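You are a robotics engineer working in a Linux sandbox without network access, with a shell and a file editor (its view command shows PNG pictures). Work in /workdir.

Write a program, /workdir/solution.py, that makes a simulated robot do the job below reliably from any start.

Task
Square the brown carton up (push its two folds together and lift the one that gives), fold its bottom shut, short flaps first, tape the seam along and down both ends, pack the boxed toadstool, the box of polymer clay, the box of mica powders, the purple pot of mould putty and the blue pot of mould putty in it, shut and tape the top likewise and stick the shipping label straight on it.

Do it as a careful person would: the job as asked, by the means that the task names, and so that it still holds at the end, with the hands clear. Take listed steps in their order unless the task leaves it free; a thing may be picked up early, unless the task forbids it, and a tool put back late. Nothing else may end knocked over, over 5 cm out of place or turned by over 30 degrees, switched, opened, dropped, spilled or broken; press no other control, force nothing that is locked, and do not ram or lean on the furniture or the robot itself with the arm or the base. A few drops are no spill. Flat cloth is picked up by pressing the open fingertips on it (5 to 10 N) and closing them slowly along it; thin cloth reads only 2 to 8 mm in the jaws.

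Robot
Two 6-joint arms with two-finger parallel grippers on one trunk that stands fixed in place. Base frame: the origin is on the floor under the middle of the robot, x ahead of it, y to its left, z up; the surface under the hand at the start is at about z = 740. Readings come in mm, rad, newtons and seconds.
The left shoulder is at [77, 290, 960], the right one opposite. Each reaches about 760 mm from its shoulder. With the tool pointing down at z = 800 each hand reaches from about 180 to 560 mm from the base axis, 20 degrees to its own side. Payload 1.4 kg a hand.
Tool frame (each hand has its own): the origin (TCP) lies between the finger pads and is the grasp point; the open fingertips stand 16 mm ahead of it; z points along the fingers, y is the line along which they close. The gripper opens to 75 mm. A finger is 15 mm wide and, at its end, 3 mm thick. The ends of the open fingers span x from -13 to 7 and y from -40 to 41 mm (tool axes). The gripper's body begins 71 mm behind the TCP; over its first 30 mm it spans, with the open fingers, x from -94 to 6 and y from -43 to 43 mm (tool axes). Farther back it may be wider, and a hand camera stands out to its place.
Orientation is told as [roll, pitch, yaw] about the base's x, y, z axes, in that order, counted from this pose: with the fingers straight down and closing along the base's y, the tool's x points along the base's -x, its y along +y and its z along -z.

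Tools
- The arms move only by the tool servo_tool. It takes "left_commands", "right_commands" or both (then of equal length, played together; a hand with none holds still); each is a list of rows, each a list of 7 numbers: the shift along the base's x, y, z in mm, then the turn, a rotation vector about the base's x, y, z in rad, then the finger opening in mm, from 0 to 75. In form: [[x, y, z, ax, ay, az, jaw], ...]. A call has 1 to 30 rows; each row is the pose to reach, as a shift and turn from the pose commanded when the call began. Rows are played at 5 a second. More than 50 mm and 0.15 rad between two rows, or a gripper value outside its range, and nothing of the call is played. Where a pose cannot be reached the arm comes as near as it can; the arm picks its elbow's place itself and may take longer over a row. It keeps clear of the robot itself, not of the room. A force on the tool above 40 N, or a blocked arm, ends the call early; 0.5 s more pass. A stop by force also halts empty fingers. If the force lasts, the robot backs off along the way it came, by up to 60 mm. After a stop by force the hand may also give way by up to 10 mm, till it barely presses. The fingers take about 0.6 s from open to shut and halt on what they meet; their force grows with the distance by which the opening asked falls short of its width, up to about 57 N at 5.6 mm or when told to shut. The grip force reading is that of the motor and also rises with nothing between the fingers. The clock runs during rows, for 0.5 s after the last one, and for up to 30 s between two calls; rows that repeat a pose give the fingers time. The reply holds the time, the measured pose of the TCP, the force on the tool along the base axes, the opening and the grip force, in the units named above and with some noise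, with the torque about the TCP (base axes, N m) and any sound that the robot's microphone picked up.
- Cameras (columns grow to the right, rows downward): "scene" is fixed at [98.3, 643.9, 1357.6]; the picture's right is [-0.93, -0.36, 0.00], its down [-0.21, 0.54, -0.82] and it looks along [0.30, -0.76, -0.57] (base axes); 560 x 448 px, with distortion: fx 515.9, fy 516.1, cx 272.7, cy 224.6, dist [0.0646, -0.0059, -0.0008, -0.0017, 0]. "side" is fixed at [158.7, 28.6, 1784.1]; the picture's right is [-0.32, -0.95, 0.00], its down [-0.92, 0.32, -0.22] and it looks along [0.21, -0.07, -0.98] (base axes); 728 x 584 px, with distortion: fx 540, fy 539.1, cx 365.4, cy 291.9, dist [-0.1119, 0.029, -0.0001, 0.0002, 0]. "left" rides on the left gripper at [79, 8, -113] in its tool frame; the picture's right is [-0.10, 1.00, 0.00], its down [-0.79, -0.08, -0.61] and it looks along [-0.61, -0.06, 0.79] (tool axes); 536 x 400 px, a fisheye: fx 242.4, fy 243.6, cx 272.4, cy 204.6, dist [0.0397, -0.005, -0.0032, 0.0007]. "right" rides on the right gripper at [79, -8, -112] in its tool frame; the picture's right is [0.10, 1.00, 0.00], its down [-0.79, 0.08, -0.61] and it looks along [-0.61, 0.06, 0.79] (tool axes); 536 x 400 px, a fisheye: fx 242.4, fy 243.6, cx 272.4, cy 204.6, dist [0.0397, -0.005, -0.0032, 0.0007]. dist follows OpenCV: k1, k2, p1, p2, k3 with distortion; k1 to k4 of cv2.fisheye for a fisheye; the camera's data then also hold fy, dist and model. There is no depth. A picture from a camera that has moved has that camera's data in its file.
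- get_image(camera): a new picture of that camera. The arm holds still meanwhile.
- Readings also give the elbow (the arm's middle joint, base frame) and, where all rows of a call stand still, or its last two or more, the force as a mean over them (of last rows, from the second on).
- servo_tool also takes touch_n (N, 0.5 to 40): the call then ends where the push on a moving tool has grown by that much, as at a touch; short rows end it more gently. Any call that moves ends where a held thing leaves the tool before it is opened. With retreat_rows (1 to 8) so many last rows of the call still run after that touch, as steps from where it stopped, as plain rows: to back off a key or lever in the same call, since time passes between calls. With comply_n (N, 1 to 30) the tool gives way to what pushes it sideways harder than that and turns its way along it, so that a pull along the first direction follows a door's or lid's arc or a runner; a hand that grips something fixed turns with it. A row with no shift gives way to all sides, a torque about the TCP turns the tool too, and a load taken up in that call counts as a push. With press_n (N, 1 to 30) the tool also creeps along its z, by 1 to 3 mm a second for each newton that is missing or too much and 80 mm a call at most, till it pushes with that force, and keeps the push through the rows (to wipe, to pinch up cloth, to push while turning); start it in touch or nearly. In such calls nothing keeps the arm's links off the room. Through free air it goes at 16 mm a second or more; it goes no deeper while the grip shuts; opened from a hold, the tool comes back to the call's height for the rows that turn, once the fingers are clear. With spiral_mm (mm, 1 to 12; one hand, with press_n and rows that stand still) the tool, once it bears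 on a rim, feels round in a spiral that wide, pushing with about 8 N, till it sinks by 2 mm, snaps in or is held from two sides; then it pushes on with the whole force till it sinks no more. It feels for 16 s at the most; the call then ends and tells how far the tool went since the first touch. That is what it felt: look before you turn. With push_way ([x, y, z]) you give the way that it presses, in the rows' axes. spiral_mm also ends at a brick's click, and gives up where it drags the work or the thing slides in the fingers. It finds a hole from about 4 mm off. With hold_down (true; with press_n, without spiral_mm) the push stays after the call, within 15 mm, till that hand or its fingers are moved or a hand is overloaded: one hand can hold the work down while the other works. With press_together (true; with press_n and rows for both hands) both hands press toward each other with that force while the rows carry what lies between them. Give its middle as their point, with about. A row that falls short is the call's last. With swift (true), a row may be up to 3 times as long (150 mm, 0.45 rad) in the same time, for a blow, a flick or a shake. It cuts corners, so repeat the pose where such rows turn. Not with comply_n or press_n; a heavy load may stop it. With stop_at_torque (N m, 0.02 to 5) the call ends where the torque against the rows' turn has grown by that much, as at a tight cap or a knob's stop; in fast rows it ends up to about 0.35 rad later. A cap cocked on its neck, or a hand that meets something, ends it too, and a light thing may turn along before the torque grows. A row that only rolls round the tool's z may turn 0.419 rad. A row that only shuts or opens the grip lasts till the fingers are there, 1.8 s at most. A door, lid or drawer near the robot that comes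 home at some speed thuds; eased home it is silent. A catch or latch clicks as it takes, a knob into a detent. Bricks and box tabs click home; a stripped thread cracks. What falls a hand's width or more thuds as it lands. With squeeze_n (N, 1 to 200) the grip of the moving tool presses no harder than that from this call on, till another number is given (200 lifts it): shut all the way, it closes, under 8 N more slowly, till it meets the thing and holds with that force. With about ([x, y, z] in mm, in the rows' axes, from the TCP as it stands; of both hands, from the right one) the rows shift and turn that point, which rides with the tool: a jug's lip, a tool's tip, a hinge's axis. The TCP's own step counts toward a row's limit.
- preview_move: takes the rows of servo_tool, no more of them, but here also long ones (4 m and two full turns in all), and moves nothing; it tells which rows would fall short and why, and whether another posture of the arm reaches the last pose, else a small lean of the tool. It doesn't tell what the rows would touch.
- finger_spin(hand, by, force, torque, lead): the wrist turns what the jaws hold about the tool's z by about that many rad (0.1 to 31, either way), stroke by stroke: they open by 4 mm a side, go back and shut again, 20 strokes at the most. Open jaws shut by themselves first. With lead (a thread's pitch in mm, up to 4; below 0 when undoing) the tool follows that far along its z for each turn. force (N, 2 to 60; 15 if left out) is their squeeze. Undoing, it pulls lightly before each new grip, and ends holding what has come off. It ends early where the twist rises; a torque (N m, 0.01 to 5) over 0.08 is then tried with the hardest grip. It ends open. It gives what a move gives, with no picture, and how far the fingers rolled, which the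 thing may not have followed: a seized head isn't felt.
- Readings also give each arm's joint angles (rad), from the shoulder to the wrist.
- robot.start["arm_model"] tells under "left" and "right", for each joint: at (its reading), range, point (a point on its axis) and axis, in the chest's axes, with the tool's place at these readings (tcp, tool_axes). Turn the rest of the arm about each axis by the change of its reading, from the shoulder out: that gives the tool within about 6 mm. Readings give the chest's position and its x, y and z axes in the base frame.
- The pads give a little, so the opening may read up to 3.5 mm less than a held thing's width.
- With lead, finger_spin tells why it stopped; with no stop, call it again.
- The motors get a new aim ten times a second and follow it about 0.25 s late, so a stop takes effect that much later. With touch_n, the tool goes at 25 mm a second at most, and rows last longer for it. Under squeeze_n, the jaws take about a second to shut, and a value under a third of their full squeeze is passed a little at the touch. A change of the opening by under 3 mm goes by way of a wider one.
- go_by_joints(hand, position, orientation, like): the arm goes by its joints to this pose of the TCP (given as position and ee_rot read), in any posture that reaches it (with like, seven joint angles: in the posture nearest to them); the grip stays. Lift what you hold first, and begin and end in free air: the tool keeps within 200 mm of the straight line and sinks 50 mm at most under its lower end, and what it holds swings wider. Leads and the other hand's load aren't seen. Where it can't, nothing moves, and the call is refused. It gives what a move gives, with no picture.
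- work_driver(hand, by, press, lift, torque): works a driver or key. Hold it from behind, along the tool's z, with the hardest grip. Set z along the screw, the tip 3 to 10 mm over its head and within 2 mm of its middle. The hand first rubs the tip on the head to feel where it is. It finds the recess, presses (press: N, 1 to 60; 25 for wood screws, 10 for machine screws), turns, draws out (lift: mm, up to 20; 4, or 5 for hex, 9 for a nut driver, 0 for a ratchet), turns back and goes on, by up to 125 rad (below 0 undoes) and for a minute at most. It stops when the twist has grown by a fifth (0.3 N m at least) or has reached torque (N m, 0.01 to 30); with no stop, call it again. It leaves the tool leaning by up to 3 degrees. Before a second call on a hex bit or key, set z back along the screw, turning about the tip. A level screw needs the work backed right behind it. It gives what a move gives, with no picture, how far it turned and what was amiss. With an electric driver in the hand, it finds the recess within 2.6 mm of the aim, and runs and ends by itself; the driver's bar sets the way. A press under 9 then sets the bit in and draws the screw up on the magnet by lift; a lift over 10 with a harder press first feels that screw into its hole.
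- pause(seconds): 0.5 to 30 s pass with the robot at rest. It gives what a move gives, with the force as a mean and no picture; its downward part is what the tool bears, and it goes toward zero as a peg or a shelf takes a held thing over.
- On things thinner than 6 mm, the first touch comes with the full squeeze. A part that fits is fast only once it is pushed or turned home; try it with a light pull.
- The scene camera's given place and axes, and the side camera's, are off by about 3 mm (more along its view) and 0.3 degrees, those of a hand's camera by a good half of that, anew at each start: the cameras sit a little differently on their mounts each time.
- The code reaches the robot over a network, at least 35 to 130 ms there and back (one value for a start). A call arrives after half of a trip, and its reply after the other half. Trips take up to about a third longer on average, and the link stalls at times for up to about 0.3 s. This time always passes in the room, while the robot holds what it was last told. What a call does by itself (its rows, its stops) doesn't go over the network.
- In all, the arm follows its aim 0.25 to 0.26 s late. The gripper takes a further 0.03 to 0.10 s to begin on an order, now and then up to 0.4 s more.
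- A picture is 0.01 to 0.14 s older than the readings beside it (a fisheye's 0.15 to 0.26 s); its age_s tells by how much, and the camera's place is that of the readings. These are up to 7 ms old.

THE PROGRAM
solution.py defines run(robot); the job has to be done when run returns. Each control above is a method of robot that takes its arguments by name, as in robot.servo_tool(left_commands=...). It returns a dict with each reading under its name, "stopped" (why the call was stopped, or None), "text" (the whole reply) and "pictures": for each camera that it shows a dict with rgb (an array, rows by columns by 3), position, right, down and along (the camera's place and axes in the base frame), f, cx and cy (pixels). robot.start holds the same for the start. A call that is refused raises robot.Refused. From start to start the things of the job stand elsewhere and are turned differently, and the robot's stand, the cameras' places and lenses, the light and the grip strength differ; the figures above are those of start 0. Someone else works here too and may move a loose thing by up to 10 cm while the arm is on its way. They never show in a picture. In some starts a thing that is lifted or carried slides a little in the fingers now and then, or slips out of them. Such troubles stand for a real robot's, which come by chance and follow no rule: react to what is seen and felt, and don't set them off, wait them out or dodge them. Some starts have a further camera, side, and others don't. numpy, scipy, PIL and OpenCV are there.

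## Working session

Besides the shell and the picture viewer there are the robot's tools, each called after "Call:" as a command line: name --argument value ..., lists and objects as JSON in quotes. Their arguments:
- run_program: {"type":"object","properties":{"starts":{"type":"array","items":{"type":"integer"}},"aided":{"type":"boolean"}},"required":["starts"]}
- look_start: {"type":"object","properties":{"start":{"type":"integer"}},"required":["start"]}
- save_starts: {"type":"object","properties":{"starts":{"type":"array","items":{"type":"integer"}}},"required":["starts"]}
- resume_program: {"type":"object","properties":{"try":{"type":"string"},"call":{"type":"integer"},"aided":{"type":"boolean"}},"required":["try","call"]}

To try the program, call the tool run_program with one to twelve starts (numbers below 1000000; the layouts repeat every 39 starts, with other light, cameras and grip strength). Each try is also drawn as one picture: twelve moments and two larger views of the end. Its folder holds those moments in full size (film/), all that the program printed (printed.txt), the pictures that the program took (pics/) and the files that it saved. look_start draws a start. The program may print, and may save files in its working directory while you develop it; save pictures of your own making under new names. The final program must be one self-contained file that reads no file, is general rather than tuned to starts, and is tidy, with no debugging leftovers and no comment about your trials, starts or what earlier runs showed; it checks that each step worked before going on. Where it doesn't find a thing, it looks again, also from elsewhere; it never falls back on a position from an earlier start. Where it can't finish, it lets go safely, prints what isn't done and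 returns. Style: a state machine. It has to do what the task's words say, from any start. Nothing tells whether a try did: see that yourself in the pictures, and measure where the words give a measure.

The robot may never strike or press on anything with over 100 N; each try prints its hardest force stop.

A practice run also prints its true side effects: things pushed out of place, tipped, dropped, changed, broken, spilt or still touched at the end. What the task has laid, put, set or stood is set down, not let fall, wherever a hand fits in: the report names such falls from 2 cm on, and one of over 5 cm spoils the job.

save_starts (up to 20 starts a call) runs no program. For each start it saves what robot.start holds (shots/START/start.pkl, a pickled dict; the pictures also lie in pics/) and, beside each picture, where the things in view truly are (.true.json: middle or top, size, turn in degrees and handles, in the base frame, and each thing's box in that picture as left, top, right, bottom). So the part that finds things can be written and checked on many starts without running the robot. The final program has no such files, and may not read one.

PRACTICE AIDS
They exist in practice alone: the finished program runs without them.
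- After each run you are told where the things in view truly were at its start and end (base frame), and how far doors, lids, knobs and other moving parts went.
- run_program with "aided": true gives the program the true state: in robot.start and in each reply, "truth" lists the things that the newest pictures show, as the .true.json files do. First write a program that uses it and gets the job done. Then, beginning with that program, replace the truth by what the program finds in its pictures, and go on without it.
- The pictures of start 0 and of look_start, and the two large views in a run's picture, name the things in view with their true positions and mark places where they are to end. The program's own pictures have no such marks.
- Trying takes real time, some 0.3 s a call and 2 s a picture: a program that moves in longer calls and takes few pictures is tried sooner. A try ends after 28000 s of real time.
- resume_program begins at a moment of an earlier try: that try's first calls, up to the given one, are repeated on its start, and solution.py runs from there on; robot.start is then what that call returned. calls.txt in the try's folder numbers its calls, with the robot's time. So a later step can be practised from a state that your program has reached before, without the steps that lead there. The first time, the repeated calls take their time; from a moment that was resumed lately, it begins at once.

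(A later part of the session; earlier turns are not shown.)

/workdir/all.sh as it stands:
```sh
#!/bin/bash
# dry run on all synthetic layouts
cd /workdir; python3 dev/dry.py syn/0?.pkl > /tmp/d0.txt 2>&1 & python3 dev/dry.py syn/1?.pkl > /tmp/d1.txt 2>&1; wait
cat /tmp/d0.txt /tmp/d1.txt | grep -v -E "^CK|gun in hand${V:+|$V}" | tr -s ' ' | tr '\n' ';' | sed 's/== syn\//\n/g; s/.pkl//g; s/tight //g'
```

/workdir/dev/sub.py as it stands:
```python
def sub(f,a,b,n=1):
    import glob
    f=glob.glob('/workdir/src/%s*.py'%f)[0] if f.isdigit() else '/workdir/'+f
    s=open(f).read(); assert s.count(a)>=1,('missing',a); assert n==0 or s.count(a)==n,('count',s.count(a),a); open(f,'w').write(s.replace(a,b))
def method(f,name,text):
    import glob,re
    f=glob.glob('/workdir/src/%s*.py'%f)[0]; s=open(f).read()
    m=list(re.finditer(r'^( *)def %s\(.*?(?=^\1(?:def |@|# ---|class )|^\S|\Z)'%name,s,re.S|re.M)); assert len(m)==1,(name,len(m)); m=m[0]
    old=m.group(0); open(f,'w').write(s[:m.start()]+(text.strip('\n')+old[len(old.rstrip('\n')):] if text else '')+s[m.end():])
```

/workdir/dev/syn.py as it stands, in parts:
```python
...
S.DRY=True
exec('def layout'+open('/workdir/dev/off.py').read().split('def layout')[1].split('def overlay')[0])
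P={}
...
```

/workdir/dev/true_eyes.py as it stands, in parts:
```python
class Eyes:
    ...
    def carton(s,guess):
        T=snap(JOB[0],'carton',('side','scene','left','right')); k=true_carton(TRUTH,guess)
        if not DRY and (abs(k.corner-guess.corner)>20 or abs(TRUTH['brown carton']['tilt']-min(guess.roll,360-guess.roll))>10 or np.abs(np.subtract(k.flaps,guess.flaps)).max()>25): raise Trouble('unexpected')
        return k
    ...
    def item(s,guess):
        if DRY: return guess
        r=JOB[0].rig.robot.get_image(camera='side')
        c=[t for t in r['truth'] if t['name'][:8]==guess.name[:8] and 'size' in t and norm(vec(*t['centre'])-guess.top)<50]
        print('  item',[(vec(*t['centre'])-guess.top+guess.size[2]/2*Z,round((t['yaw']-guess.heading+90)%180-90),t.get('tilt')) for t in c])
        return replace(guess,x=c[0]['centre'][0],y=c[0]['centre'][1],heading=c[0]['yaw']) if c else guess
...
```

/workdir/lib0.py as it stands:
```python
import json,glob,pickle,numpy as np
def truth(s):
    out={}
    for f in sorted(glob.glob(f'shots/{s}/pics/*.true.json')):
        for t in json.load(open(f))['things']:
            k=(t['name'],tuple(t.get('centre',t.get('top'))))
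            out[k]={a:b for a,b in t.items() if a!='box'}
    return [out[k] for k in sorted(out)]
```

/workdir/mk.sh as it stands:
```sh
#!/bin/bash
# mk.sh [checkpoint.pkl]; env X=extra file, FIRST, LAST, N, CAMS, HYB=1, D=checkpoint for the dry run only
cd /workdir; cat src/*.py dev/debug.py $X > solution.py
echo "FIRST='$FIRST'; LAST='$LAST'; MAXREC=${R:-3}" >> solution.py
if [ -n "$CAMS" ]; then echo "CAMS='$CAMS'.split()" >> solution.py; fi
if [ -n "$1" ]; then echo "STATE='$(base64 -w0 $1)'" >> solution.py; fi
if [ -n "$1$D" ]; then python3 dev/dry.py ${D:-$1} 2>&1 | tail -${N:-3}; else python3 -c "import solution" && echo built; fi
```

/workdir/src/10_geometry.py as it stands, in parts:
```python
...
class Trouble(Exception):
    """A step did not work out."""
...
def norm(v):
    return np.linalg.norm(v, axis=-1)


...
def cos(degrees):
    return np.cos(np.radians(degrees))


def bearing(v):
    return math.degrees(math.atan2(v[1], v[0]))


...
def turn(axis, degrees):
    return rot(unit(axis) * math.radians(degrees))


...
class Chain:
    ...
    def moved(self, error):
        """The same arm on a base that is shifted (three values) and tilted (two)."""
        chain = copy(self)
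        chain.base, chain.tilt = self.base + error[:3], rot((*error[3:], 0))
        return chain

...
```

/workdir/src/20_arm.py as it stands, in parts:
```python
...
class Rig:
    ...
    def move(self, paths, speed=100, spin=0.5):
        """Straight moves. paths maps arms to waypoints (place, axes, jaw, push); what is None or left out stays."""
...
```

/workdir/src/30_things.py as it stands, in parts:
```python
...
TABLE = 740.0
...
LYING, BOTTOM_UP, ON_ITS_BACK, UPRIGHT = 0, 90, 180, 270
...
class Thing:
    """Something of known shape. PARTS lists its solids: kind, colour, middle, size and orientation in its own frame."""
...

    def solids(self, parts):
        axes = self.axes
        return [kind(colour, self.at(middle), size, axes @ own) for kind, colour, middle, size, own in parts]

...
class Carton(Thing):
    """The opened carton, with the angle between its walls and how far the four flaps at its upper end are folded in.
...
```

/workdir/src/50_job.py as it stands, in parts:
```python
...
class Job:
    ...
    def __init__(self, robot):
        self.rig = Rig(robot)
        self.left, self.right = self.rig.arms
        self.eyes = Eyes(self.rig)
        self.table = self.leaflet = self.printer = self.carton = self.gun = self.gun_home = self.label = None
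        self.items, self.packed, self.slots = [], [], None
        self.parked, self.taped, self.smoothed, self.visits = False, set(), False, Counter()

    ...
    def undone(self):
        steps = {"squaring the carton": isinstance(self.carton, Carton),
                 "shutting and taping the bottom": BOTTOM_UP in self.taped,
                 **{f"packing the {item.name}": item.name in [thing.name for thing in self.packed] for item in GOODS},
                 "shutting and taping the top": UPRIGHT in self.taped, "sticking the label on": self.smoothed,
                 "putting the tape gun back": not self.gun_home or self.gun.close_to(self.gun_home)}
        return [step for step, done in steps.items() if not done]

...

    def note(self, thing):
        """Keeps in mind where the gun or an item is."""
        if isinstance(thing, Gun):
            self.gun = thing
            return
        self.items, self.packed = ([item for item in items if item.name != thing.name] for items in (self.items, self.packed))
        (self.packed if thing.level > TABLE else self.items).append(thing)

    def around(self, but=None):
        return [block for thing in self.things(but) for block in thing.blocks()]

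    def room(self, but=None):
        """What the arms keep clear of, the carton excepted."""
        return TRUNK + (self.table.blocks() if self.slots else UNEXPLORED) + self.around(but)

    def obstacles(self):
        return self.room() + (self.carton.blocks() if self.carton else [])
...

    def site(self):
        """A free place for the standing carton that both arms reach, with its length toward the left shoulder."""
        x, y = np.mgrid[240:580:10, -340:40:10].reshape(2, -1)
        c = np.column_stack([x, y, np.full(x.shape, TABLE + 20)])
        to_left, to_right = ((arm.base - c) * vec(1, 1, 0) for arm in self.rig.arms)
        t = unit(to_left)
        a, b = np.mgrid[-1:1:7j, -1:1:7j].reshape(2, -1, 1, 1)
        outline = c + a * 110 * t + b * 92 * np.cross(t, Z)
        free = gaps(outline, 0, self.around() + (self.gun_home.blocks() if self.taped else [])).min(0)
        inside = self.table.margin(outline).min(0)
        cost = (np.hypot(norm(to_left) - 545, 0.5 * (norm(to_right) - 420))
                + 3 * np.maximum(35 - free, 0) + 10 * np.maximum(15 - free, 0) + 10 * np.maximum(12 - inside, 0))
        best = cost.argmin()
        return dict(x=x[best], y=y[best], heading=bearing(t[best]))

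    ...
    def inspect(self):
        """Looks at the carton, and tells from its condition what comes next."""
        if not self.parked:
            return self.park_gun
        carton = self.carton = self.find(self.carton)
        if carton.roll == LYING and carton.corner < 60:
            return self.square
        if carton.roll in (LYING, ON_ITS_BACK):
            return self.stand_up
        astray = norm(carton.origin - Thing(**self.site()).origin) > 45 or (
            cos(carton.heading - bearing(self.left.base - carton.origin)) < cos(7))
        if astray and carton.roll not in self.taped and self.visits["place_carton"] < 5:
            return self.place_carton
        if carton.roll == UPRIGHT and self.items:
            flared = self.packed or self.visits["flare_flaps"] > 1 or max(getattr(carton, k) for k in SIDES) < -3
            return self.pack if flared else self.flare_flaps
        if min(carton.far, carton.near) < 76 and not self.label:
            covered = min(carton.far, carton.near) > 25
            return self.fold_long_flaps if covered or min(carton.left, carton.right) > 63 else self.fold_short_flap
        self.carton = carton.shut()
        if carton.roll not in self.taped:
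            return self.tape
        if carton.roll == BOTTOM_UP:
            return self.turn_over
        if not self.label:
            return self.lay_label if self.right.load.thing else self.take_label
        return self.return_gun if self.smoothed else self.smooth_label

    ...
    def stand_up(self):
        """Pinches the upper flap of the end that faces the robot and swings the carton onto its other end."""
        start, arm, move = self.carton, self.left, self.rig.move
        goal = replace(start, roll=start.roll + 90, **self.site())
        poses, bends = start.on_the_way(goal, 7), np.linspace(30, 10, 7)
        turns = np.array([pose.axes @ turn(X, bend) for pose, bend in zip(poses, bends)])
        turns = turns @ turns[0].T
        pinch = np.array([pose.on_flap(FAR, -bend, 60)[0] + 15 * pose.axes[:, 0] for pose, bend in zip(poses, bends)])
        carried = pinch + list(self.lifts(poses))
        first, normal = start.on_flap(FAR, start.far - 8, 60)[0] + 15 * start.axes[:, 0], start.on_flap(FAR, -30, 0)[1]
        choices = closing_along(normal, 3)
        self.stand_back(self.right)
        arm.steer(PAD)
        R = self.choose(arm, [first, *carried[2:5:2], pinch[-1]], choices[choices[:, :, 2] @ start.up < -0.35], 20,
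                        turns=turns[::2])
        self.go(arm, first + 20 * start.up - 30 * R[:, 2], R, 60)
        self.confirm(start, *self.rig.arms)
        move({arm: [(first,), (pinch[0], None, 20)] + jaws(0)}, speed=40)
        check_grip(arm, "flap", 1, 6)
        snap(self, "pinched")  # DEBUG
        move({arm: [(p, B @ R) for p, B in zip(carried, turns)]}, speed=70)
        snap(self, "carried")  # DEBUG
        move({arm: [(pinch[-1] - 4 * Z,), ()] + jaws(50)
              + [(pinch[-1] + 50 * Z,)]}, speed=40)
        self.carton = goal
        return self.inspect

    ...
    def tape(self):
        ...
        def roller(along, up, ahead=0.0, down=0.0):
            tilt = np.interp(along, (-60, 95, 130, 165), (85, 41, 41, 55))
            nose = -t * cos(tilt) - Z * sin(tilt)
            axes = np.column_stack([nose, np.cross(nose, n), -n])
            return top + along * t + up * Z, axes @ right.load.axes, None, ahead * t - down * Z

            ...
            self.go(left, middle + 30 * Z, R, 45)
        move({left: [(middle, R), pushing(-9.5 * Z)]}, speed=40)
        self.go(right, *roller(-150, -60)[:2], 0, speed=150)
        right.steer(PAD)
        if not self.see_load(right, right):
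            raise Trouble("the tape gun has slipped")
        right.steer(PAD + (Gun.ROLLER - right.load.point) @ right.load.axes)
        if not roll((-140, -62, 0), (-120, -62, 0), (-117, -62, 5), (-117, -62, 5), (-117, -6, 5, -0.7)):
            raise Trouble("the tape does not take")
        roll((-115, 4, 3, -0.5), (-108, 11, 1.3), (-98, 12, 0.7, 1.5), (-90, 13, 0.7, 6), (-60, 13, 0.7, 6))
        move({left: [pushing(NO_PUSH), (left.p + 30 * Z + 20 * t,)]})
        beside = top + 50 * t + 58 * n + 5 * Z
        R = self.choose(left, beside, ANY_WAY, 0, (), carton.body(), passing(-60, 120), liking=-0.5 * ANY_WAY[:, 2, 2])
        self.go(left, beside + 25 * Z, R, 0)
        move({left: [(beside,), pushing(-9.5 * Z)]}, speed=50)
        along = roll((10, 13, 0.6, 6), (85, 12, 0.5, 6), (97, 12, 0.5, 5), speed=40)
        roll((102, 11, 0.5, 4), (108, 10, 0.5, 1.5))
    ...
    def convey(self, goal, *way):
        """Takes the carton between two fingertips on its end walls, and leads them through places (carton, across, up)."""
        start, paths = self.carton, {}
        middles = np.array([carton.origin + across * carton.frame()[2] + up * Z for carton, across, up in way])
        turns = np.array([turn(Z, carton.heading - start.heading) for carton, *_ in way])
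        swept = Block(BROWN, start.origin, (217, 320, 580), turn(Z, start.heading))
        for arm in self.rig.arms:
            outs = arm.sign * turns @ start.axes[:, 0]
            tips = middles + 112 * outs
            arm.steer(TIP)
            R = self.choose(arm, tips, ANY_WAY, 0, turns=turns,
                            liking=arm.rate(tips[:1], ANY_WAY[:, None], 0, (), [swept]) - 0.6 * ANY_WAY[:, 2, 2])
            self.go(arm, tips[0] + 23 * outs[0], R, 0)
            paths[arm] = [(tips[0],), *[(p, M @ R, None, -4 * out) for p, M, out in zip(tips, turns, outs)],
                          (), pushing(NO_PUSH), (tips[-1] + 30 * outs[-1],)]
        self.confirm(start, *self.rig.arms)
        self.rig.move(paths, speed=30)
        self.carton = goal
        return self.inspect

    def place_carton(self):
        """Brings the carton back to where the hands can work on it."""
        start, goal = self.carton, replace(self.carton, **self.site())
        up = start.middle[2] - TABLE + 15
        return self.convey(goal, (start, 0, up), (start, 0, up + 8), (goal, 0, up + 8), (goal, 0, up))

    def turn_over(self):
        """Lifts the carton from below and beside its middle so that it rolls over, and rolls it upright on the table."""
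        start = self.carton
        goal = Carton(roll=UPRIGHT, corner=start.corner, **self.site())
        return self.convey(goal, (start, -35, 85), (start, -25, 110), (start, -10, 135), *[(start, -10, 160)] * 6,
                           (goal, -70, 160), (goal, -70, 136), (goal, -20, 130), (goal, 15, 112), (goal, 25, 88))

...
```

```bash
cd /workdir && cat > /tmp/e.py <<'E'
import sys; sys.path.insert(0,'/workdir/dev')
from sub import *
sub('30','''    def solids(self, parts):''','''    def riding(self, before, after):
        """Where it is when what it stands in has moved."""
        angle = after.heading - before.heading
        x, y, _ = after.origin + turn(Z, angle) @ (self.origin - before.origin)
        return replace(self, x=x, y=y, heading=self.heading + angle)

    def solids(self, parts):''')
sub('50','self.items, self.packed, self.slots = [], [], None','self.items, self.contents, self.slots, self.site = [], {}, None, None')
method('50','note','''
    def note(self, thing):
        """Keeps in mind where the gun or an item is."""
        if isinstance(thing, Gun):
            self.gun = thing
            return
        self.items = [item for item in self.items if item.name != thing.name]
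        if thing.level > TABLE:
            self.contents[thing.name] = thing, self.carton
        else:
            self.items.append(thing)

    @property
    def packed(self):
        return [item.riding(carton, self.carton) for item, carton in self.contents.values()]
''')
sub('50','item.name in [thing.name for thing in self.packed]','item.name in self.contents')
sub('50','''    def site(self):
        """A free place for the standing carton that both arms reach, with its length toward the left shoulder."""''','''    def sited(self, carton):
        """The standing carton at a free place that both arms reach, with its length toward the left shoulder."""''')
sub('50','''        return dict(x=x[best], y=y[best], heading=bearing(t[best]))''','''        self.site = replace(carton, x=x[best], y=y[best], heading=bearing(t[best]))
        return self.site''')
sub('50','''        astray = norm(carton.origin - Thing(**self.site()).origin) > 45 or (
            cos(carton.heading - bearing(self.left.base - carton.origin)) < cos(7))''','''        astray = (norm(carton.origin - self.site.origin) > 45
                  or cos(carton.heading - bearing(self.left.base - carton.origin)) < cos(7))''')
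sub('50','replace(start, roll=start.roll + 90, **self.site())','self.sited(replace(start, roll=start.roll + 90))')
sub('50','replace(self.carton, **self.site())','self.sited(self.carton)')
sub('50','Carton(roll=UPRIGHT, corner=start.corner, **self.site())','self.sited(Carton(roll=UPRIGHT, corner=start.corner))')
sub('50','''            paths[arm] = [(tips[0],), *[(p, M @ R, None, -4 * out) for p, M, out in zip(tips, turns, outs)],
''','''            pushes = -4 * outs + len(self.contents) * (0.4 * Z - 0.6 * outs)
            paths[arm] = [(tips[0],), *[(p, M @ R, None, push) for p, M, push in zip(tips, turns, pushes)],
''')
sub('50','''            raise Trouble("the tape does not take")''','''            move({right: [roller(-165, 0)]}, speed=60)
            raise Trouble("the tape does not take")''')
E
python3 /tmp/e.py; ./mk.sh;  python3 dev/syn.py >/dev/null && V="box|pot of|park|in hand|The job|fold_long" timeout 570 ./all.sh
```

```text
built

00; label 0.74 35 21 -1;time 929 cpu 44;
01; label 0.71 30 13 -1;time 1033 cpu 38;
02; label 1.03 -40 21 1;time 1024 cpu 40;
03; label 1.05 -30 21 1;time 986 cpu 46;
04; label 0.67 -25 29 1;time 1024 cpu 38;
05; label 0.76 20 21 -1;time 1005 cpu 39;
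06; label 0.98 30 21 -1;time 981 cpu 34;
07; label 0.40 -25 29 1;time 931 cpu 41;
08; label 0.76 20 17 -1;time 982 cpu 42;
09; label 0.64 45 13 -1;time 1027 cpu 32;
10; label 0.67 -25 29 1;time 966 cpu 43;
11; label 0.68 30 13 -1;time 1016 cpu 38;
12; label 1.00 25 21 -1;time 977 cpu 46;
13; label -0.19 70 21 -1;time 978 cpu 40;
14; label 0.71 45 21 -1;time 975 cpu 38;
15; label -1.07 -35 13 1;time 1024 cpu 33;
16; label 0.79 45 21 -1;time 916 cpu 33;
17; label 0.84 -25 29 1;time 928 cpu 35;
18; label 0.65 -30 29 1;time 985 cpu 36;
19; label 0.65 -45 9 1;time 1048 cpu 38;
```

```bash
cd /workdir && R=4 ./mk.sh
```

```text
built
```

Call:
run_program --starts '[0,1,2,4,5,6,7,8]' --aided true

```text
start 0: the program ran to its end; ended at 498 s after 375 calls; force stops 0; side effects: pk putty a on the floor; picture: runs/069_start0/film.png
truly, at the start (base frame, mm): brown carton middle [304.0, -113.0, 742.0], turned -85.0 degrees; boxed toadstool middle [444.0, 34.0, 761.0], turned -29.0 degrees; brown carton inside top [260.0, -116.0, 818.0], turned -85.0 degrees; box of polymer clay middle [561.0, 48.0, 757.0], turned -9.0 degrees; box of mica powders middle [473.0, 170.0, 756.0], turned 106.0 degrees; pot of mould putty middle [385.0, 164.0, 761.0], turned 79.0 degrees; pot of mould putty middle [298.0, 50.0, 761.0], turned 152.0 degrees; shipping label middle [606.0, -346.0, 815.0], turned -109.0 degrees; brown carton back wall middle [316.0, -262.0, 751.0], turned to 178.0 degrees (shut 90.0, open 0.0); brown carton back top flap middle [405.0, -255.0, 751.0], turned to 0.0 degrees (shut 90.0, open 0.0); brown carton front top flap middle [393.0, -106.0, 742.0], turned to 0.0 degrees (shut 90.0, open 0.0); brown carton left wall middle [302.0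, -83.0, 748.0], turned to 2.0 degrees (shut 90.0, open 0.0); brown carton back bottom flap middle [228.0, -269.0, 751.0], turned to 0.0 degrees (shut 90.0, open 0.0); brown carton left top flap middle [386.0, -76.0, 748.0], turned to 0.0 degrees (shut 90.0, open 0.0); brown carton front bottom flap middle [216.0, -120.0, 742.0], turned to 0.0 degrees (shut 90.0, open 0.0); brown carton left bottom flap middle [217.0, -90.0, 748.0], turned to 0.0 degrees (shut 90.0, open 0.0)
truly, at the end (base frame, mm): brown carton middle [340.0, 69.0, 742.0], turned -82.0 degrees; boxed toadstool middle [403.0, 211.0, 761.0], turned 6.0 degrees; brown carton inside top [296.0, 63.0, 818.0], turned -82.0 degrees; box of polymer clay middle [561.0, 48.0, 757.0], turned -9.0 degrees; box of mica powders middle [474.0, 171.0, 756.0], turned 107.0 degrees; pot of mould putty middle [356.0, 510.0, 21.0], turned -68.0 degrees; pot of mould putty middle [255.0, 189.0, 761.0], turned 155.0 degrees; shipping label middle [606.0, -346.0, 815.0], turned -109.0 degrees; brown carton back top flap middle [445.0, -35.0, 839.0], turned to 0.0 degrees (shut 90.0, open 0.0); brown carton back wall middle [357.0, -47.0, 839.0], turned to 141.6 degrees (shut 90.0, open 0.0); brown carton right top flap middle [447.0, -82.0, 789.0], turned to -0.0 degrees (shut 90.0, open 0.0); brown carton right wall middle [363.0, -95.0, 789.0], turned to 38.4 degrees (shut 90.0, open 0.0); brown carton left top flap middle [417.0, 127.0, 791.0], turned to 1.4 degrees (shut 90.0, open 0.0); brown carton front top flap middle [428.0, 81.0, 742.0], turned to 0.7 degrees (shut 90.0, open 0.0); brown carton back bottom flap middle [269.0, -60.0, 839.0], turned to 0.0 degrees (shut 90.0, open 0.0); brown carton left wall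 middle [333.0, 116.0, 792.0], turned to 38.4 degrees (shut 90.0, open 0.0)
truly, parts that move: brown carton back wall turns from 90 (shut) to 0 (open) degrees: 178 at the start, 89.1 to 178 on the way, 141.6 at the end; brown carton back top flap turns from 90 (shut) to 0 (open) degrees: 0 at the start, 0 to 0 on the way, 0 at the end; brown carton front top flap turns from 90 (shut) to 0 (open) degrees: 0 at the start, 0 to 0.8 on the way, 0.7 at the end; brown carton left wall turns from 90 (shut) to 0 (open) degrees: 2 at the start, 2 to 90.9 on the way, 38.4 at the end; brown carton back bottom flap turns from 90 (shut) to 0 (open) degrees: 0 at the start, 0 to 0 on the way, 0 at the end; brown carton left top flap turns from 90 (shut) to 0 (open) degrees: 0 at the start, 0 to 3.6 on the way, 1.4 at the end; brown carton front bottom flap turns from 90 (shut) to 0 (open) degrees: 0 at the start, 0 to 0 on the way, 0 at the end; brown carton left bottom flap turns from 90 (shut) to 0 (open) degrees: 0 at the start, 0 to 0.2 on the way, 0.2 at the end

start 1: the program ran to its end; ended at 794 s after 467 calls; force stops 1, the hardest at 40 N; side effects: none; picture: runs/069_start1/film.png
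truly, at the start (base frame, mm): brown carton middle [505.0, 35.0, 742.0], turned -90.0 degrees; boxed toadstool middle [611.0, 346.0, 761.0], turned 155.0 degrees; brown carton inside top [460.0, 35.0, 818.0], turned -90.0 degrees; box of polymer clay middle [553.0, 222.0, 757.0], turned -32.0 degrees; box of mica powders middle [638.0, 186.0, 756.0], turned -100.0 degrees; pot of mould putty middle [460.0, 227.0, 761.0], turned 107.0 degrees; pot of mould putty middle [417.0, 336.0, 761.0], turned 16.0 degrees; shipping label middle [675.0, -285.0, 815.0], turned -90.0 degrees; brown carton left bottom flap middle [420.0, 65.0, 748.0], turned to 0.0 degrees (shut 90.0, open 0.0); red tape gun middle [469.0, -378.0, 769.0], turned 6.0 degrees; brown carton front bottom flap middle [416.0, 35.0, 742.0], turned to 0.0 degrees (shut 90.0, open 0.0); brown carton left wall middle [505.0, 65.0, 748.0], turned to 2.0 degrees (shut 90.0, open 0.0); brown carton left top flap middle [590.0, 65.0, 748.0], turned to 0.0 degrees (shut 90.0, open 0.0); brown carton right bottom flap middle [420.0, -145.0, 744.0], turned to -0.0 degrees (shut 90.0, open 0.0); brown carton front top flap middle [594.0, 35.0, 742.0], turned to 0.0 degrees (shut 90.0, open 0.0); brown carton back bottom flap middle [416.0, -115.0, 751.0], turned to 0.0 degrees (shut 90.0, open 0.0)
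truly, at the end (base frame, mm): brown carton middle [445.0, -146.0, 866.0], turned -43.0 degrees; boxed toadstool middle [611.0, 346.0, 761.0], turned 155.0 degrees; brown carton inside top [497.0, -90.0, 911.0], turned -43.0 degrees; box of polymer clay middle [553.0, 223.0, 757.0], turned -32.0 degrees; box of mica powders middle [639.0, 192.0, 756.0], turned -100.0 degrees; pot of mould putty middle [460.0, 227.0, 761.0], turned 107.0 degrees; pot of mould putty middle [417.0, 336.0, 761.0], turned 16.0 degrees; shipping label middle [675.0, -285.0, 815.0], turned -90.0 degrees; brown carton left bottom flap middle [448.0, -44.0, 915.0], turned to 87.5 degrees (shut 90.0, open 0.0); brown carton left wall middle [420.0, -18.0, 866.0], turned to 88.8 degrees (shut 90.0, open 0.0); brown carton back bottom flap middle [532.0, -57.0, 942.0], turned to 49.9 degrees (shut 90.0, open 0.0); brown carton front bottom flap middle [463.0, -127.0, 945.0], turned to 43.1 degrees (shut 90.0, open 0.0); brown carton back wall middle [552.0, -36.0, 866.0], turned to 91.2 degrees (shut 90.0, open 0.0); brown carton left top flap middle [421.0, -18.0, 782.0], turned to 0.5 degrees (shut 90.0, open 0.0); brown carton right bottom flap middle [549.0, -137.0, 915.0], turned to 87.9 degrees (shut 90.0, open 0.0); brown carton back top flap middle [552.0, -36.0, 778.0], turned to 0.9 degrees (shut 90.0, open 0.0)
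truly, parts that move: brown carton left bottom flap turns from 90 (shut) to 0 (open) degrees: 0 at the start, 0 to 152.8 on the way, 87.5 at the end; brown carton front bottom flap turns from 90 (shut) to 0 (open) degrees: 0 at the start, -0.1 to 90.3 on the way, 43.1 at the end; brown carton left wall turns from 90 (shut) to 0 (open) degrees: 2 at the start, 2 to 135 on the way, 88.8 at the end; brown carton left top flap turns from 90 (shut) to 0 (open) degrees: 0 at the start, 0 to 0.6 on the way, 0.5 at the end; brown carton right bottom flap turns from 90 (shut) to 0 (open) degrees: -0 at the start, -1.4 to 143.6 on the way, 87.9 at the end; brown carton front top flap turns from 90 (shut) to 0 (open) degrees: 0 at the start, 0 to 1.6 on the way, 1 at the end; brown carton back bottom flap turns from 90 (shut) to 0 (open) degrees: 0 at the start, -19 to 89.6 on the way, 49.9 at the end; brown carton back wall turns from 90 (shut) to 0 (open) degrees: 178 at the start, 45 to 178 on the way, 91.2 at the end

start 2: the program ran to its end; ended at 656 s after 380 calls; force stops 0; side effects: pk carton back bottom is still touched; picture: runs/069_start2/film.png
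truly, at the start (base frame, mm): brown carton middle [453.0, -98.0, 742.0], turned -82.0 degrees; boxed toadstool middle [638.0, -21.0, 761.0], turned -34.0 degrees; brown carton inside top [409.0, -104.0, 818.0], turned -82.0 degrees; box of polymer clay middle [551.0, 150.0, 757.0], turned -157.0 degrees; box of mica powders middle [658.0, 172.0, 756.0], turned -167.0 degrees; pot of mould putty middle [450.0, 161.0, 761.0], turned 159.0 degrees; pot of mould putty middle [406.0, 258.0, 761.0], turned -162.0 degrees; shipping label middle [788.0, -309.0, 815.0], turned -59.0 degrees; brown carton front bottom flap middle [365.0, -111.0, 742.0], turned to 0.0 degrees (shut 90.0, open 0.0); brown carton back bottom flap middle [386.0, -259.0, 751.0], turned to 0.0 degrees (shut 90.0, open 0.0); brown carton left bottom flap middle [364.0, -80.0, 748.0], turned to 0.0 degrees (shut 90.0, open 0.0); brown carton back wall middle [474.0, -246.0, 751.0], turned to 178.0 degrees (shut 90.0, open 0.0); brown carton left wall middle [448.0, -68.0, 748.0], turned to 2.0 degrees (shut 90.0, open 0.0); brown carton front top flap middle [541.0, -85.0, 742.0], turned to 0.0 degrees (shut 90.0, open 0.0); brown carton left top flap middle [532.0, -56.0, 748.0], turned to 0.0 degrees (shut 90.0, open 0.0); brown carton back top flap middle [562.0, -234.0, 751.0], turned to 0.0 degrees (shut 90.0, open 0.0)
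truly, at the end (base frame, mm): brown carton middle [273.0, -61.0, 862.0], turned -109.0 degrees; boxed toadstool middle [638.0, -21.0, 761.0], turned -34.0 degrees; brown carton inside top [345.0, -86.0, 909.0], turned -109.0 degrees; box of polymer clay middle [551.0, 150.0, 757.0], turned -157.0 degrees; box of mica powders middle [658.0, 172.0, 756.0], turned -167.0 degrees; pot of mould putty middle [450.0, 161.0, 761.0], turned 159.0 degrees; pot of mould putty middle [406.0, 258.0, 761.0], turned -162.0 degrees; shipping label middle [788.0, -309.0, 815.0], turned -59.0 degrees; brown carton left bottom flap middle [367.0, -21.0, 913.0], turned to 87.4 degrees (shut 90.0, open 0.0); brown carton back bottom flap middle [385.0, -101.0, 937.0], turned to 57.8 degrees (shut 90.0, open 0.0); brown carton back wall middle [418.0, -112.0, 867.0], turned to 90.5 degrees (shut 90.0, open 0.0); brown carton left wall middle [381.0, 14.0, 865.0], turned to 89.5 degrees (shut 90.0, open 0.0); brown carton front bottom flap middle [299.0, -70.0, 937.0], turned to 51.5 degrees (shut 90.0, open 0.0); brown carton right bottom flap middle [322.0, -151.0, 912.0], turned to 87.8 degrees (shut 90.0, open 0.0); brown carton left top flap middle [384.0, 14.0, 780.0], turned to -0.9 degrees (shut 90.0, open 0.0); brown carton back top flap middle [422.0, -113.0, 778.0], turned to -1.4 degrees (shut 90.0, open 0.0)
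truly, parts that move: brown carton front bottom flap turns from 90 (shut) to 0 (open) degrees: 0 at the start, -1.7 to 90.3 on the way, 51.5 at the end; brown carton back bottom flap turns from 90 (shut) to 0 (open) degrees: 0 at the start, -20.1 to 89.4 on the way, 57.8 at the end; brown carton left bottom flap turns from 90 (shut) to 0 (open) degrees: 0 at the start, 0 to 153.4 on the way, 87.4 at the end; brown carton back wall turns from 90 (shut) to 0 (open) degrees: 178 at the start, 45 to 178 on the way, 90.5 at the end; brown carton left wall turns from 90 (shut) to 0 (open) degrees: 2 at the start, 2 to 135 on the way, 89.5 at the end; brown carton front top flap turns from 90 (shut) to 0 (open) degrees: 0 at the start, 0 to 2 on the way, 0.6 at the end; brown carton left top flap turns from 90 (shut) to 0 (open) degrees: 0 at the start, -1.1 to 0 on the way, -0.9 at the end; brown carton back top flap turns from 90 (shut) to 0 (open) degrees: 0 at the start, -1.5 to 1.1 on the way, -1.4 at the end

start 4: the program ran to its end; ended at 502 s after 295 calls; force stops 0; side effects: none; picture: runs/069_start4/film.png
truly, at the start (base frame, mm): brown carton middle [399.0, -61.0, 742.0], turned -98.0 degrees; boxed toadstool middle [529.0, 244.0, 761.0], turned -168.0 degrees; brown carton inside top [355.0, -55.0, 818.0], turned -98.0 degrees; box of polymer clay middle [382.0, 249.0, 757.0], turned 69.0 degrees; box of mica powders middle [463.0, 114.0, 756.0], turned 71.0 degrees; pot of mould putty middle [333.0, 157.0, 761.0], turned 127.0 degrees; pot of mould putty middle [278.0, 260.0, 761.0], turned 25.0 degrees; shipping label middle [615.0, -261.0, 815.0], turned -69.0 degrees; red tape gun middle [374.0, -439.0, 769.0], turned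 13.0 degrees; brown carton right bottom flap middle [290.0, -228.0, 744.0], turned to -0.0 degrees (shut 90.0, open 0.0); brown carton right wall middle [374.0, -240.0, 744.0], turned to 2.0 degrees (shut 90.0, open 0.0); brown carton left bottom flap middle [319.0, -20.0, 748.0], turned to 0.0 degrees (shut 90.0, open 0.0); brown carton back bottom flap middle [291.0, -198.0, 751.0], turned to 0.0 degrees (shut 90.0, open 0.0); brown carton back wall middle [379.0, -210.0, 751.0], turned to 178.0 degrees (shut 90.0, open 0.0); brown carton front bottom flap middle [311.0, -49.0, 742.0], turned to 0.0 degrees (shut 90.0, open 0.0); brown carton left wall middle [403.0, -31.0, 748.0], turned to 2.0 degrees (shut 90.0, open 0.0)
truly, at the end (base frame, mm): brown carton middle [361.0, -170.0, 866.0], turned -46.0 degrees; boxed toadstool middle [529.0, 244.0, 761.0], turned -168.0 degrees; brown carton inside top [416.0, -116.0, 911.0], turned -46.0 degrees; box of polymer clay middle [382.0, 249.0, 757.0], turned 69.0 degrees; box of mica powders middle [463.0, 116.0, 756.0], turned 71.0 degrees; pot of mould putty middle [333.0, 157.0, 761.0], turned 127.0 degrees; pot of mould putty middle [278.0, 260.0, 761.0], turned 25.0 degrees; shipping label middle [615.0, -261.0, 815.0], turned -69.0 degrees; brown carton right bottom flap middle [466.0, -166.0, 913.0], turned to 90.0 degrees (shut 90.0, open 0.0); brown carton front bottom flap middle [388.0, -143.0, 917.0], turned to 90.2 degrees (shut 90.0, open 0.0); brown carton back bottom flap middle [447.0, -92.0, 917.0], turned to 90.3 degrees (shut 90.0, open 0.0); brown carton right wall middle [492.0, -194.0, 866.0], turned to 88.4 degrees (shut 90.0, open 0.0); brown carton left bottom flap middle [369.0, -69.0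, 913.0], turned to 90.0 degrees (shut 90.0, open 0.0); brown carton back wall middle [474.0, -65.0, 866.0], turned to 91.6 degrees (shut 90.0, open 0.0); brown carton left wall middle [343.0, -41.0, 866.0], turned to 88.4 degrees (shut 90.0, open 0.0); brown carton right top flap middle [492.0, -194.0, 782.0], turned to 0.0 degrees (shut 90.0, open 0.0)
truly, parts that move: brown carton right bottom flap turns from 90 (shut) to 0 (open) degrees: -0 at the start, -1.4 to 138.9 on the way, 90 at the end; brown carton right wall turns from 90 (shut) to 0 (open) degrees: 2 at the start, 2 to 135 on the way, 88.4 at the end; brown carton left bottom flap turns from 90 (shut) to 0 (open) degrees: 0 at the start, 0 to 161.5 on the way, 90 at the end; brown carton back bottom flap turns from 90 (shut) to 0 (open) degrees: 0 at the start, -19.8 to 90.3 on the way, 90.3 at the end; brown carton back wall turns from 90 (shut) to 0 (open) degrees: 178 at the start, 45 to 178 on the way, 91.6 at the end; brown carton front bottom flap turns from 90 (shut) to 0 (open) degrees: 0 at the start, -1.7 to 90.3 on the way, 90.2 at the end; brown carton left wall turns from 90 (shut) to 0 (open) degrees: 2 at the start, 2 to 135 on the way, 88.4 at the end; brown carton back top flap turns from 90 (shut) to 0 (open) degrees: 0 at the start, -0.1 to 0.9 on the way, 0.2 at the end

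start 5: the program ran to its end; ended at 1847 s after 1066 calls; force stops 1, the hardest at 40 N; side effects: none; picture: runs/069_start5/film.png
truly, at the start (base frame, mm): brown carton middle [444.0, -36.0, 742.0], turned -78.0 degrees; boxed toadstool middle [385.0, 163.0, 761.0], turned 111.0 degrees; brown carton inside top [400.0, -45.0, 818.0], turned -78.0 degrees; box of polymer clay middle [360.0, 264.0, 757.0], turned 131.0 degrees; box of mica powders middle [536.0, 164.0, 756.0], turned -78.0 degrees; pot of mould putty middle [513.0, 282.0, 761.0], turned 98.0 degrees; pot of mould putty middle [272.0, 195.0, 761.0], turned 169.0 degrees; shipping label middle [664.0, -318.0, 815.0], turned -96.0 degrees; brown carton front bottom flap middle [357.0, -54.0, 742.0], turned to 0.0 degrees (shut 90.0, open 0.0); brown carton left bottom flap middle [355.0, -24.0, 748.0], turned to 0.0 degrees (shut 90.0, open 0.0); brown carton back bottom flap middle [387.0, -201.0, 751.0], turned to 0.0 degrees (shut 90.0, open 0.0); brown carton left wall middle [438.0, -7.0, 748.0], turned to 2.0 degrees (shut 90.0, open 0.0); brown carton back wall middle [474.0, -183.0, 751.0], turned to 178.0 degrees (shut 90.0, open 0.0); brown carton right wall middle [480.0, -213.0, 744.0], turned to 2.0 degrees (shut 90.0, open 0.0); brown carton left top flap middle [521.0, 10.0, 748.0], turned to 0.0 degrees (shut 90.0, open 0.0); brown carton front top flap middle [531.0, -18.0, 742.0], turned to 0.0 degrees (shut 90.0, open 0.0)
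truly, at the end (base frame, mm): brown carton middle [455.0, -34.0, 792.0], turned -71.0 degrees; shipping label middle [664.0, -318.0, 815.0], turned -96.0 degrees; brown carton front top flap middle [419.0, -46.0, 843.0], turned to 90.3 degrees (shut 90.0, open 0.0); red tape gun middle [451.0, -488.0, 769.0], turned 42.0 degrees; brown carton left top flap middle [362.0, 5.0, 839.0], turned to 90.0 degrees (shut 90.0, open 0.0); brown carton right top flap middle [404.0, -126.0, 839.0], turned to 90.0 degrees (shut 90.0, open 0.0); brown carton back top flap middle [347.0, -75.0, 843.0], turned to 90.1 degrees (shut 90.0, open 0.0); brown carton left wall middle [348.0, 41.0, 792.0], turned to 88.3 degrees (shut 90.0, open 0.0); brown carton right wall middle [417.0, -162.0, 792.0], turned to 88.3 degrees (shut 90.0, open 0.0); short wall middle [495.0, -725.0, 785.0], turned -90.0 degrees; brown carton right bottom flap middle [404.0, -126.0, 745.0], turned to 89.7 degrees (shut 90.0, open 0.0); brown carton back wall middle [311.0, -87.0, 792.0], turned to 91.7 degrees (shut 90.0, open 0.0); brown carton back bottom flap middle [347.0, -75.0, 742.0], turned to 90.0 degrees (shut 90.0, open 0.0); short wall middle [537.0, -725.0, 785.0], turned -90.0 degrees; wall rack middle [558.0, -725.0, 750.0], turned -90.0 degrees; long wall middle [579.0, -725.0, 785.0], turned -90.0 degrees
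truly, parts that move: brown carton front bottom flap turns from 90 (shut) to 0 (open) degrees: 0 at the start, -0.5 to 90.3 on the way, 90 at the end; brown carton left bottom flap turns from 90 (shut) to 0 (open) degrees: 0 at the start, 0 to 161 on the way, 89.7 at the end; brown carton back bottom flap turns from 90 (shut) to 0 (open) degrees: 0 at the start, -21.5 to 90.3 on the way, 90 at the end; brown carton left wall turns from 90 (shut) to 0 (open) degrees: 2 at the start, 2 to 135 on the way, 88.3 at the end; brown carton back wall turns from 90 (shut) to 0 (open) degrees: 178 at the start, 45 to 178 on the way, 91.7 at the end; brown carton right wall turns from 90 (shut) to 0 (open) degrees: 2 at the start, 2 to 135 on the way, 88.3 at the end; brown carton left top flap turns from 90 (shut) to 0 (open) degrees: 0 at the start, -14.9 to 130.1 on the way, 90 at the end; brown carton front top flap turns from 90 (shut) to 0 (open) degrees: 0 at the start, -20.3 to 90.3 on the way, 90.3 at the end

start 6: the program ran to its end; ended at 1511 s after 821 calls; force stops 0; side effects: pk cast broken; picture: runs/069_start6/film.png
truly, at the start (base frame, mm): brown carton middle [353.0, -194.0, 742.0], turned -80.0 degrees; boxed toadstool middle [392.0, 20.0, 761.0], turned 4.0 degrees; brown carton inside top [309.0, -202.0, 818.0], turned -80.0 degrees; box of polymer clay middle [399.0, 141.0, 757.0], turned 68.0 degrees; box of mica powders middle [488.0, -4.0, 756.0], turned 62.0 degrees; pot of mould putty middle [269.0, 30.0, 761.0], turned -147.0 degrees; pot of mould putty middle [270.0, 128.0, 761.0], turned 116.0 degrees; shipping label middle [707.0, -439.0, 815.0], turned -128.0 degrees; brown carton left wall middle [347.0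, -165.0, 748.0], turned to 2.0 degrees (shut 90.0, open 0.0); brown carton left bottom flap middle [264.0, -180.0, 748.0], turned to 0.0 degrees (shut 90.0, open 0.0); brown carton front bottom flap middle [265.0, -210.0, 742.0], turned to 0.0 degrees (shut 90.0, open 0.0); brown carton left top flap middle [431.0, -150.0, 748.0], turned to 0.0 degrees (shut 90.0, open 0.0); brown carton front top flap middle [440.0, -179.0, 742.0], turned to 0.0 degrees (shut 90.0, open 0.0); brown carton back wall middle [379.0, -342.0, 751.0], turned to 178.0 degrees (shut 90.0, open 0.0); brown carton back bottom flap middle [292.0, -358.0, 751.0], turned to 0.0 degrees (shut 90.0, open 0.0); brown carton right wall middle [385.0, -372.0, 744.0], turned to 2.0 degrees (shut 90.0, open 0.0)
truly, at the end (base frame, mm): brown carton middle [422.0, -160.0, 792.0], turned -61.0 degrees; shipping label middle [383.0, -184.0, 845.0], turned -151.0 degrees; brown carton right top flap middle [389.0, -260.0, 839.0], turned to 89.9 degrees (shut 90.0, open 0.0); brown carton right wall middle [409.0, -293.0, 792.0], turned to 88.3 degrees (shut 90.0, open 0.0); brown carton left top flap middle [324.0, -139.0, 839.0], turned to 89.8 degrees (shut 90.0, open 0.0); brown carton back top flap middle [324.0, -221.0, 843.0], turned to 89.9 degrees (shut 90.0, open 0.0); brown carton front top flap middle [389.0, -179.0, 843.0], turned to 90.2 degrees (shut 90.0, open 0.0); brown carton left wall middle [304.0, -107.0, 792.0], turned to 88.3 degrees (shut 90.0, open 0.0); brown carton back wall middle [290.0, -239.0, 792.0], turned to 91.7 degrees (shut 90.0, open 0.0); red tape gun middle [459.0, -550.0, 769.0], turned 15.0 degrees; label feeder middle [727.0, -456.0, 777.0], turned -128.0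 degrees; leaflet middle [706.0, -70.0, 873.0], turned -92.0 degrees
truly, parts that move: brown carton left wall turns from 90 (shut) to 0 (open) degrees: 2 at the start, 2 to 135 on the way, 88.3 at the end; brown carton left bottom flap turns from 90 (shut) to 0 (open) degrees: 0 at the start, 0 to 161 on the way, 89.7 at the end; brown carton front bottom flap turns from 90 (shut) to 0 (open) degrees: 0 at the start, -1.8 to 90.3 on the way, 90 at the end; brown carton left top flap turns from 90 (shut) to 0 (open) degrees: 0 at the start, -13.6 to 130 on the way, 89.8 at the end; brown carton front top flap turns from 90 (shut) to 0 (open) degrees: 0 at the start, -12.7 to 90.3 on the way, 90.2 at the end; brown carton back wall turns from 90 (shut) to 0 (open) degrees: 178 at the start, 45 to 178 on the way, 91.7 at the end; brown carton back bottom flap turns from 90 (shut) to 0 (open) degrees: 0 at the start, -21.2 to 90.3 on the way, 90 at the end; brown carton right wall turns from 90 (shut) to 0 (open) degrees: 2 at the start, 2 to 135 on the way, 88.3 at the end

start 7: the program ran to its end; ended at 866 s after 521 calls; force stops 0; side effects: none; picture: runs/069_start7/film.png
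truly, at the start (base frame, mm): brown carton middle [355.0, -15.0, 742.0], turned -90.0 degrees; boxed toadstool middle [523.0, 25.0, 761.0], turned 72.0 degrees; brown carton inside top [310.0, -15.0, 818.0], turned -90.0 degrees; box of polymer clay middle [367.0, 269.0, 757.0], turned 67.0 degrees; box of mica powders middle [407.0, 156.0, 756.0], turned 55.0 degrees; pot of mould putty middle [260.0, 268.0, 761.0], turned 158.0 degrees; pot of mould putty middle [458.0, 263.0, 761.0], turned 165.0 degrees; shipping label middle [525.0, -335.0, 815.0], turned -90.0 degrees; brown carton back wall middle [355.0, -165.0, 751.0], turned to 178.0 degrees (shut 90.0, open 0.0); brown carton back bottom flap middle [266.0, -165.0, 751.0], turned to 0.0 degrees (shut 90.0, open 0.0); brown carton back top flap middle [444.0, -165.0, 751.0], turned to 0.0 degrees (shut 90.0, open 0.0); brown carton front bottom flap middle [266.0, -15.0, 742.0], turned to 0.0 degrees (shut 90.0, open 0.0); brown carton left wall middle [355.0, 15.0, 748.0], turned to 2.0 degrees (shut 90.0, open 0.0); brown carton left bottom flap middle [270.0, 15.0, 748.0], turned to 0.0 degrees (shut 90.0, open 0.0); brown carton front top flap middle [444.0, -15.0, 742.0], turned to 0.0 degrees (shut 90.0, open 0.0); brown carton left top flap middle [440.0, 15.0, 748.0], turned to 0.0 degrees (shut 90.0, open 0.0)
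truly, at the end (base frame, mm): brown carton middle [364.0, -196.0, 866.0], turned -51.0 degrees; boxed toadstool middle [525.0, 26.0, 761.0], turned 74.0 degrees; brown carton inside top [424.0, -148.0, 911.0], turned -51.0 degrees; box of polymer clay middle [367.0, 269.0, 757.0], turned 67.0 degrees; box of mica powders middle [410.0, 170.0, 756.0], turned 54.0 degrees; pot of mould putty middle [260.0, 268.0, 761.0], turned 158.0 degrees; pot of mould putty middle [458.0, 263.0, 761.0], turned 165.0 degrees; shipping label middle [525.0, -335.0, 815.0], turned -90.0 degrees; brown carton left bottom flap middle [381.0, -96.0, 915.0], turned to 87.4 degrees (shut 90.0, open 0.0); brown carton left wall middle [358.0, -65.0, 866.0], turned to 88.8 degrees (shut 90.0, open 0.0); brown carton back bottom flap middle [463.0, -120.0, 942.0], turned to 49.9 degrees (shut 90.0, open 0.0); brown carton front bottom flap middle [384.0, -179.0, 945.0], turned to 43.2 degrees (shut 90.0, open 0.0); brown carton back wall middle [485.0, -102.0, 866.0], turned to 91.2 degrees (shut 90.0, open 0.0); brown carton left top flap middle [358.0, -66.0, 782.0], turned to 0.9 degrees (shut 90.0, open 0.0); brown carton right bottom flap middle [468.0, -202.0, 915.0], turned to 87.8 degrees (shut 90.0, open 0.0); brown carton back top flap middle [486.0, -102.0, 778.0], turned to -0.4 degrees (shut 90.0, open 0.0)
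truly, parts that move: brown carton back wall turns from 90 (shut) to 0 (open) degrees: 178 at the start, 45 to 178 on the way, 91.2 at the end; brown carton back bottom flap turns from 90 (shut) to 0 (open) degrees: 0 at the start, -21 to 89.6 on the way, 49.9 at the end; brown carton back top flap turns from 90 (shut) to 0 (open) degrees: 0 at the start, -0.4 to 0 on the way, -0.4 at the end; brown carton front bottom flap turns from 90 (shut) to 0 (open) degrees: 0 at the start, -2.1 to 90.3 on the way, 43.2 at the end; brown carton left wall turns from 90 (shut) to 0 (open) degrees: 2 at the start, 2 to 135 on the way, 88.8 at the end; brown carton left bottom flap turns from 90 (shut) to 0 (open) degrees: 0 at the start, 0 to 158.6 on the way, 87.4 at the end; brown carton front top flap turns from 90 (shut) to 0 (open) degrees: 0 at the start, 0 to 1.7 on the way, 1.3 at the end; brown carton left top flap turns from 90 (shut) to 0 (open) degrees: 0 at the start, 0 to 6.2 on the way, 0.9 at the end

start 8: the program ran to its end; ended at 1438 s after 782 calls; force stops 0; side effects: pk cast broken; picture: runs/069_start8/film.png
truly, at the start (base frame, mm): brown carton middle [401.0, -42.0, 742.0], turned -70.0 degrees; boxed toadstool middle [540.0, 221.0, 761.0], turned -120.0 degrees; brown carton inside top [359.0, -57.0, 818.0], turned -70.0 degrees; box of polymer clay middle [344.0, 150.0, 757.0], turned 118.0 degrees; box of mica powders middle [575.0, 76.0, 756.0], turned -100.0 degrees; pot of mould putty middle [436.0, 182.0, 761.0], turned 30.0 degrees; pot of mould putty middle [299.0, 251.0, 761.0], turned -52.0 degrees; shipping label middle [705.0, -348.0, 815.0], turned -92.0 degrees; brown carton left bottom flap middle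 [311.0, -43.0, 748.0], turned to 0.0 degrees (shut 90.0, open 0.0); brown carton front bottom flap middle [318.0, -72.0, 742.0], turned to 0.0 degrees (shut 90.0, open 0.0); brown carton left wall middle [391.0, -13.0, 748.0], turned to 2.0 degrees (shut 90.0, open 0.0); brown carton back bottom flap middle [369.0, -213.0, 751.0], turned to 0.0 degrees (shut 90.0, open 0.0); brown carton back wall middle [453.0, -182.0, 751.0], turned to 178.0 degrees (shut 90.0, open 0.0); brown carton right wall middle [463.0, -211.0, 744.0], turned to 2.0 degrees (shut 90.0, open 0.0); brown carton left top flap middle [470.0, 16.0, 748.0], turned to 0.0 degrees (shut 90.0, open 0.0); brown carton front top flap middle [484.0, -11.0, 742.0], turned to 0.0 degrees (shut 90.0, open 0.0)
truly, at the end (base frame, mm): brown carton middle [487.0, -56.0, 792.0], turned -48.0 degrees; shipping label middle [456.0, -89.0, 845.0], turned -137.0 degrees; brown carton right top flap middle [478.0, -161.0, 839.0], turned to 89.9 degrees (shut 90.0, open 0.0); brown carton right wall middle [504.0, -189.0, 792.0], turned to 88.3 degrees (shut 90.0, open 0.0); brown carton left top flap middle [386.0, -58.0, 839.0], turned to 89.9 degrees (shut 90.0, open 0.0); brown carton front top flap middle [459.0, -82.0, 843.0], turned to 90.2 degrees (shut 90.0, open 0.0); red tape gun middle [487.0, -406.0, 769.0], turned 9.0 degrees; brown carton back top flap middle [405.0, -137.0, 843.0], turned to 89.9 degrees (shut 90.0, open 0.0); brown carton back wall middle [377.0, -163.0, 792.0], turned to 91.7 degrees (shut 90.0, open 0.0); brown carton left wall middle [360.0, -31.0, 792.0], turned to 88.3 degrees (shut 90.0, open 0.0); label feeder middle [731.0, -349.0, 777.0], turned -92.0 degrees; leaflet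 middle [773.0, 14.0, 873.0], turned -86.0 degrees
truly, parts that move: brown carton left bottom flap turns from 90 (shut) to 0 (open) degrees: 0 at the start, 0 to 160.8 on the way, 89.7 at the end; brown carton front bottom flap turns from 90 (shut) to 0 (open) degrees: 0 at the start, -1.7 to 90.3 on the way, 90 at the end; brown carton left wall turns from 90 (shut) to 0 (open) degrees: 2 at the start, 2 to 135 on the way, 88.3 at the end; brown carton back bottom flap turns from 90 (shut) to 0 (open) degrees: 0 at the start, -21.8 to 90.3 on the way, 90 at the end; brown carton back wall turns from 90 (shut) to 0 (open) degrees: 178 at the start, 45 to 178 on the way, 91.7 at the end; brown carton right wall turns from 90 (shut) to 0 (open) degrees: 2 at the start, 2 to 135 on the way, 88.3 at the end; brown carton left top flap turns from 90 (shut) to 0 (open) degrees: 0 at the start, -15.4 to 130 on the way, 89.9 at the end; brown carton front top flap turns from 90 (shut) to 0 (open) degrees: 0 at the start, -16.2 to 90.3 on the way, 90.2 at the end
```

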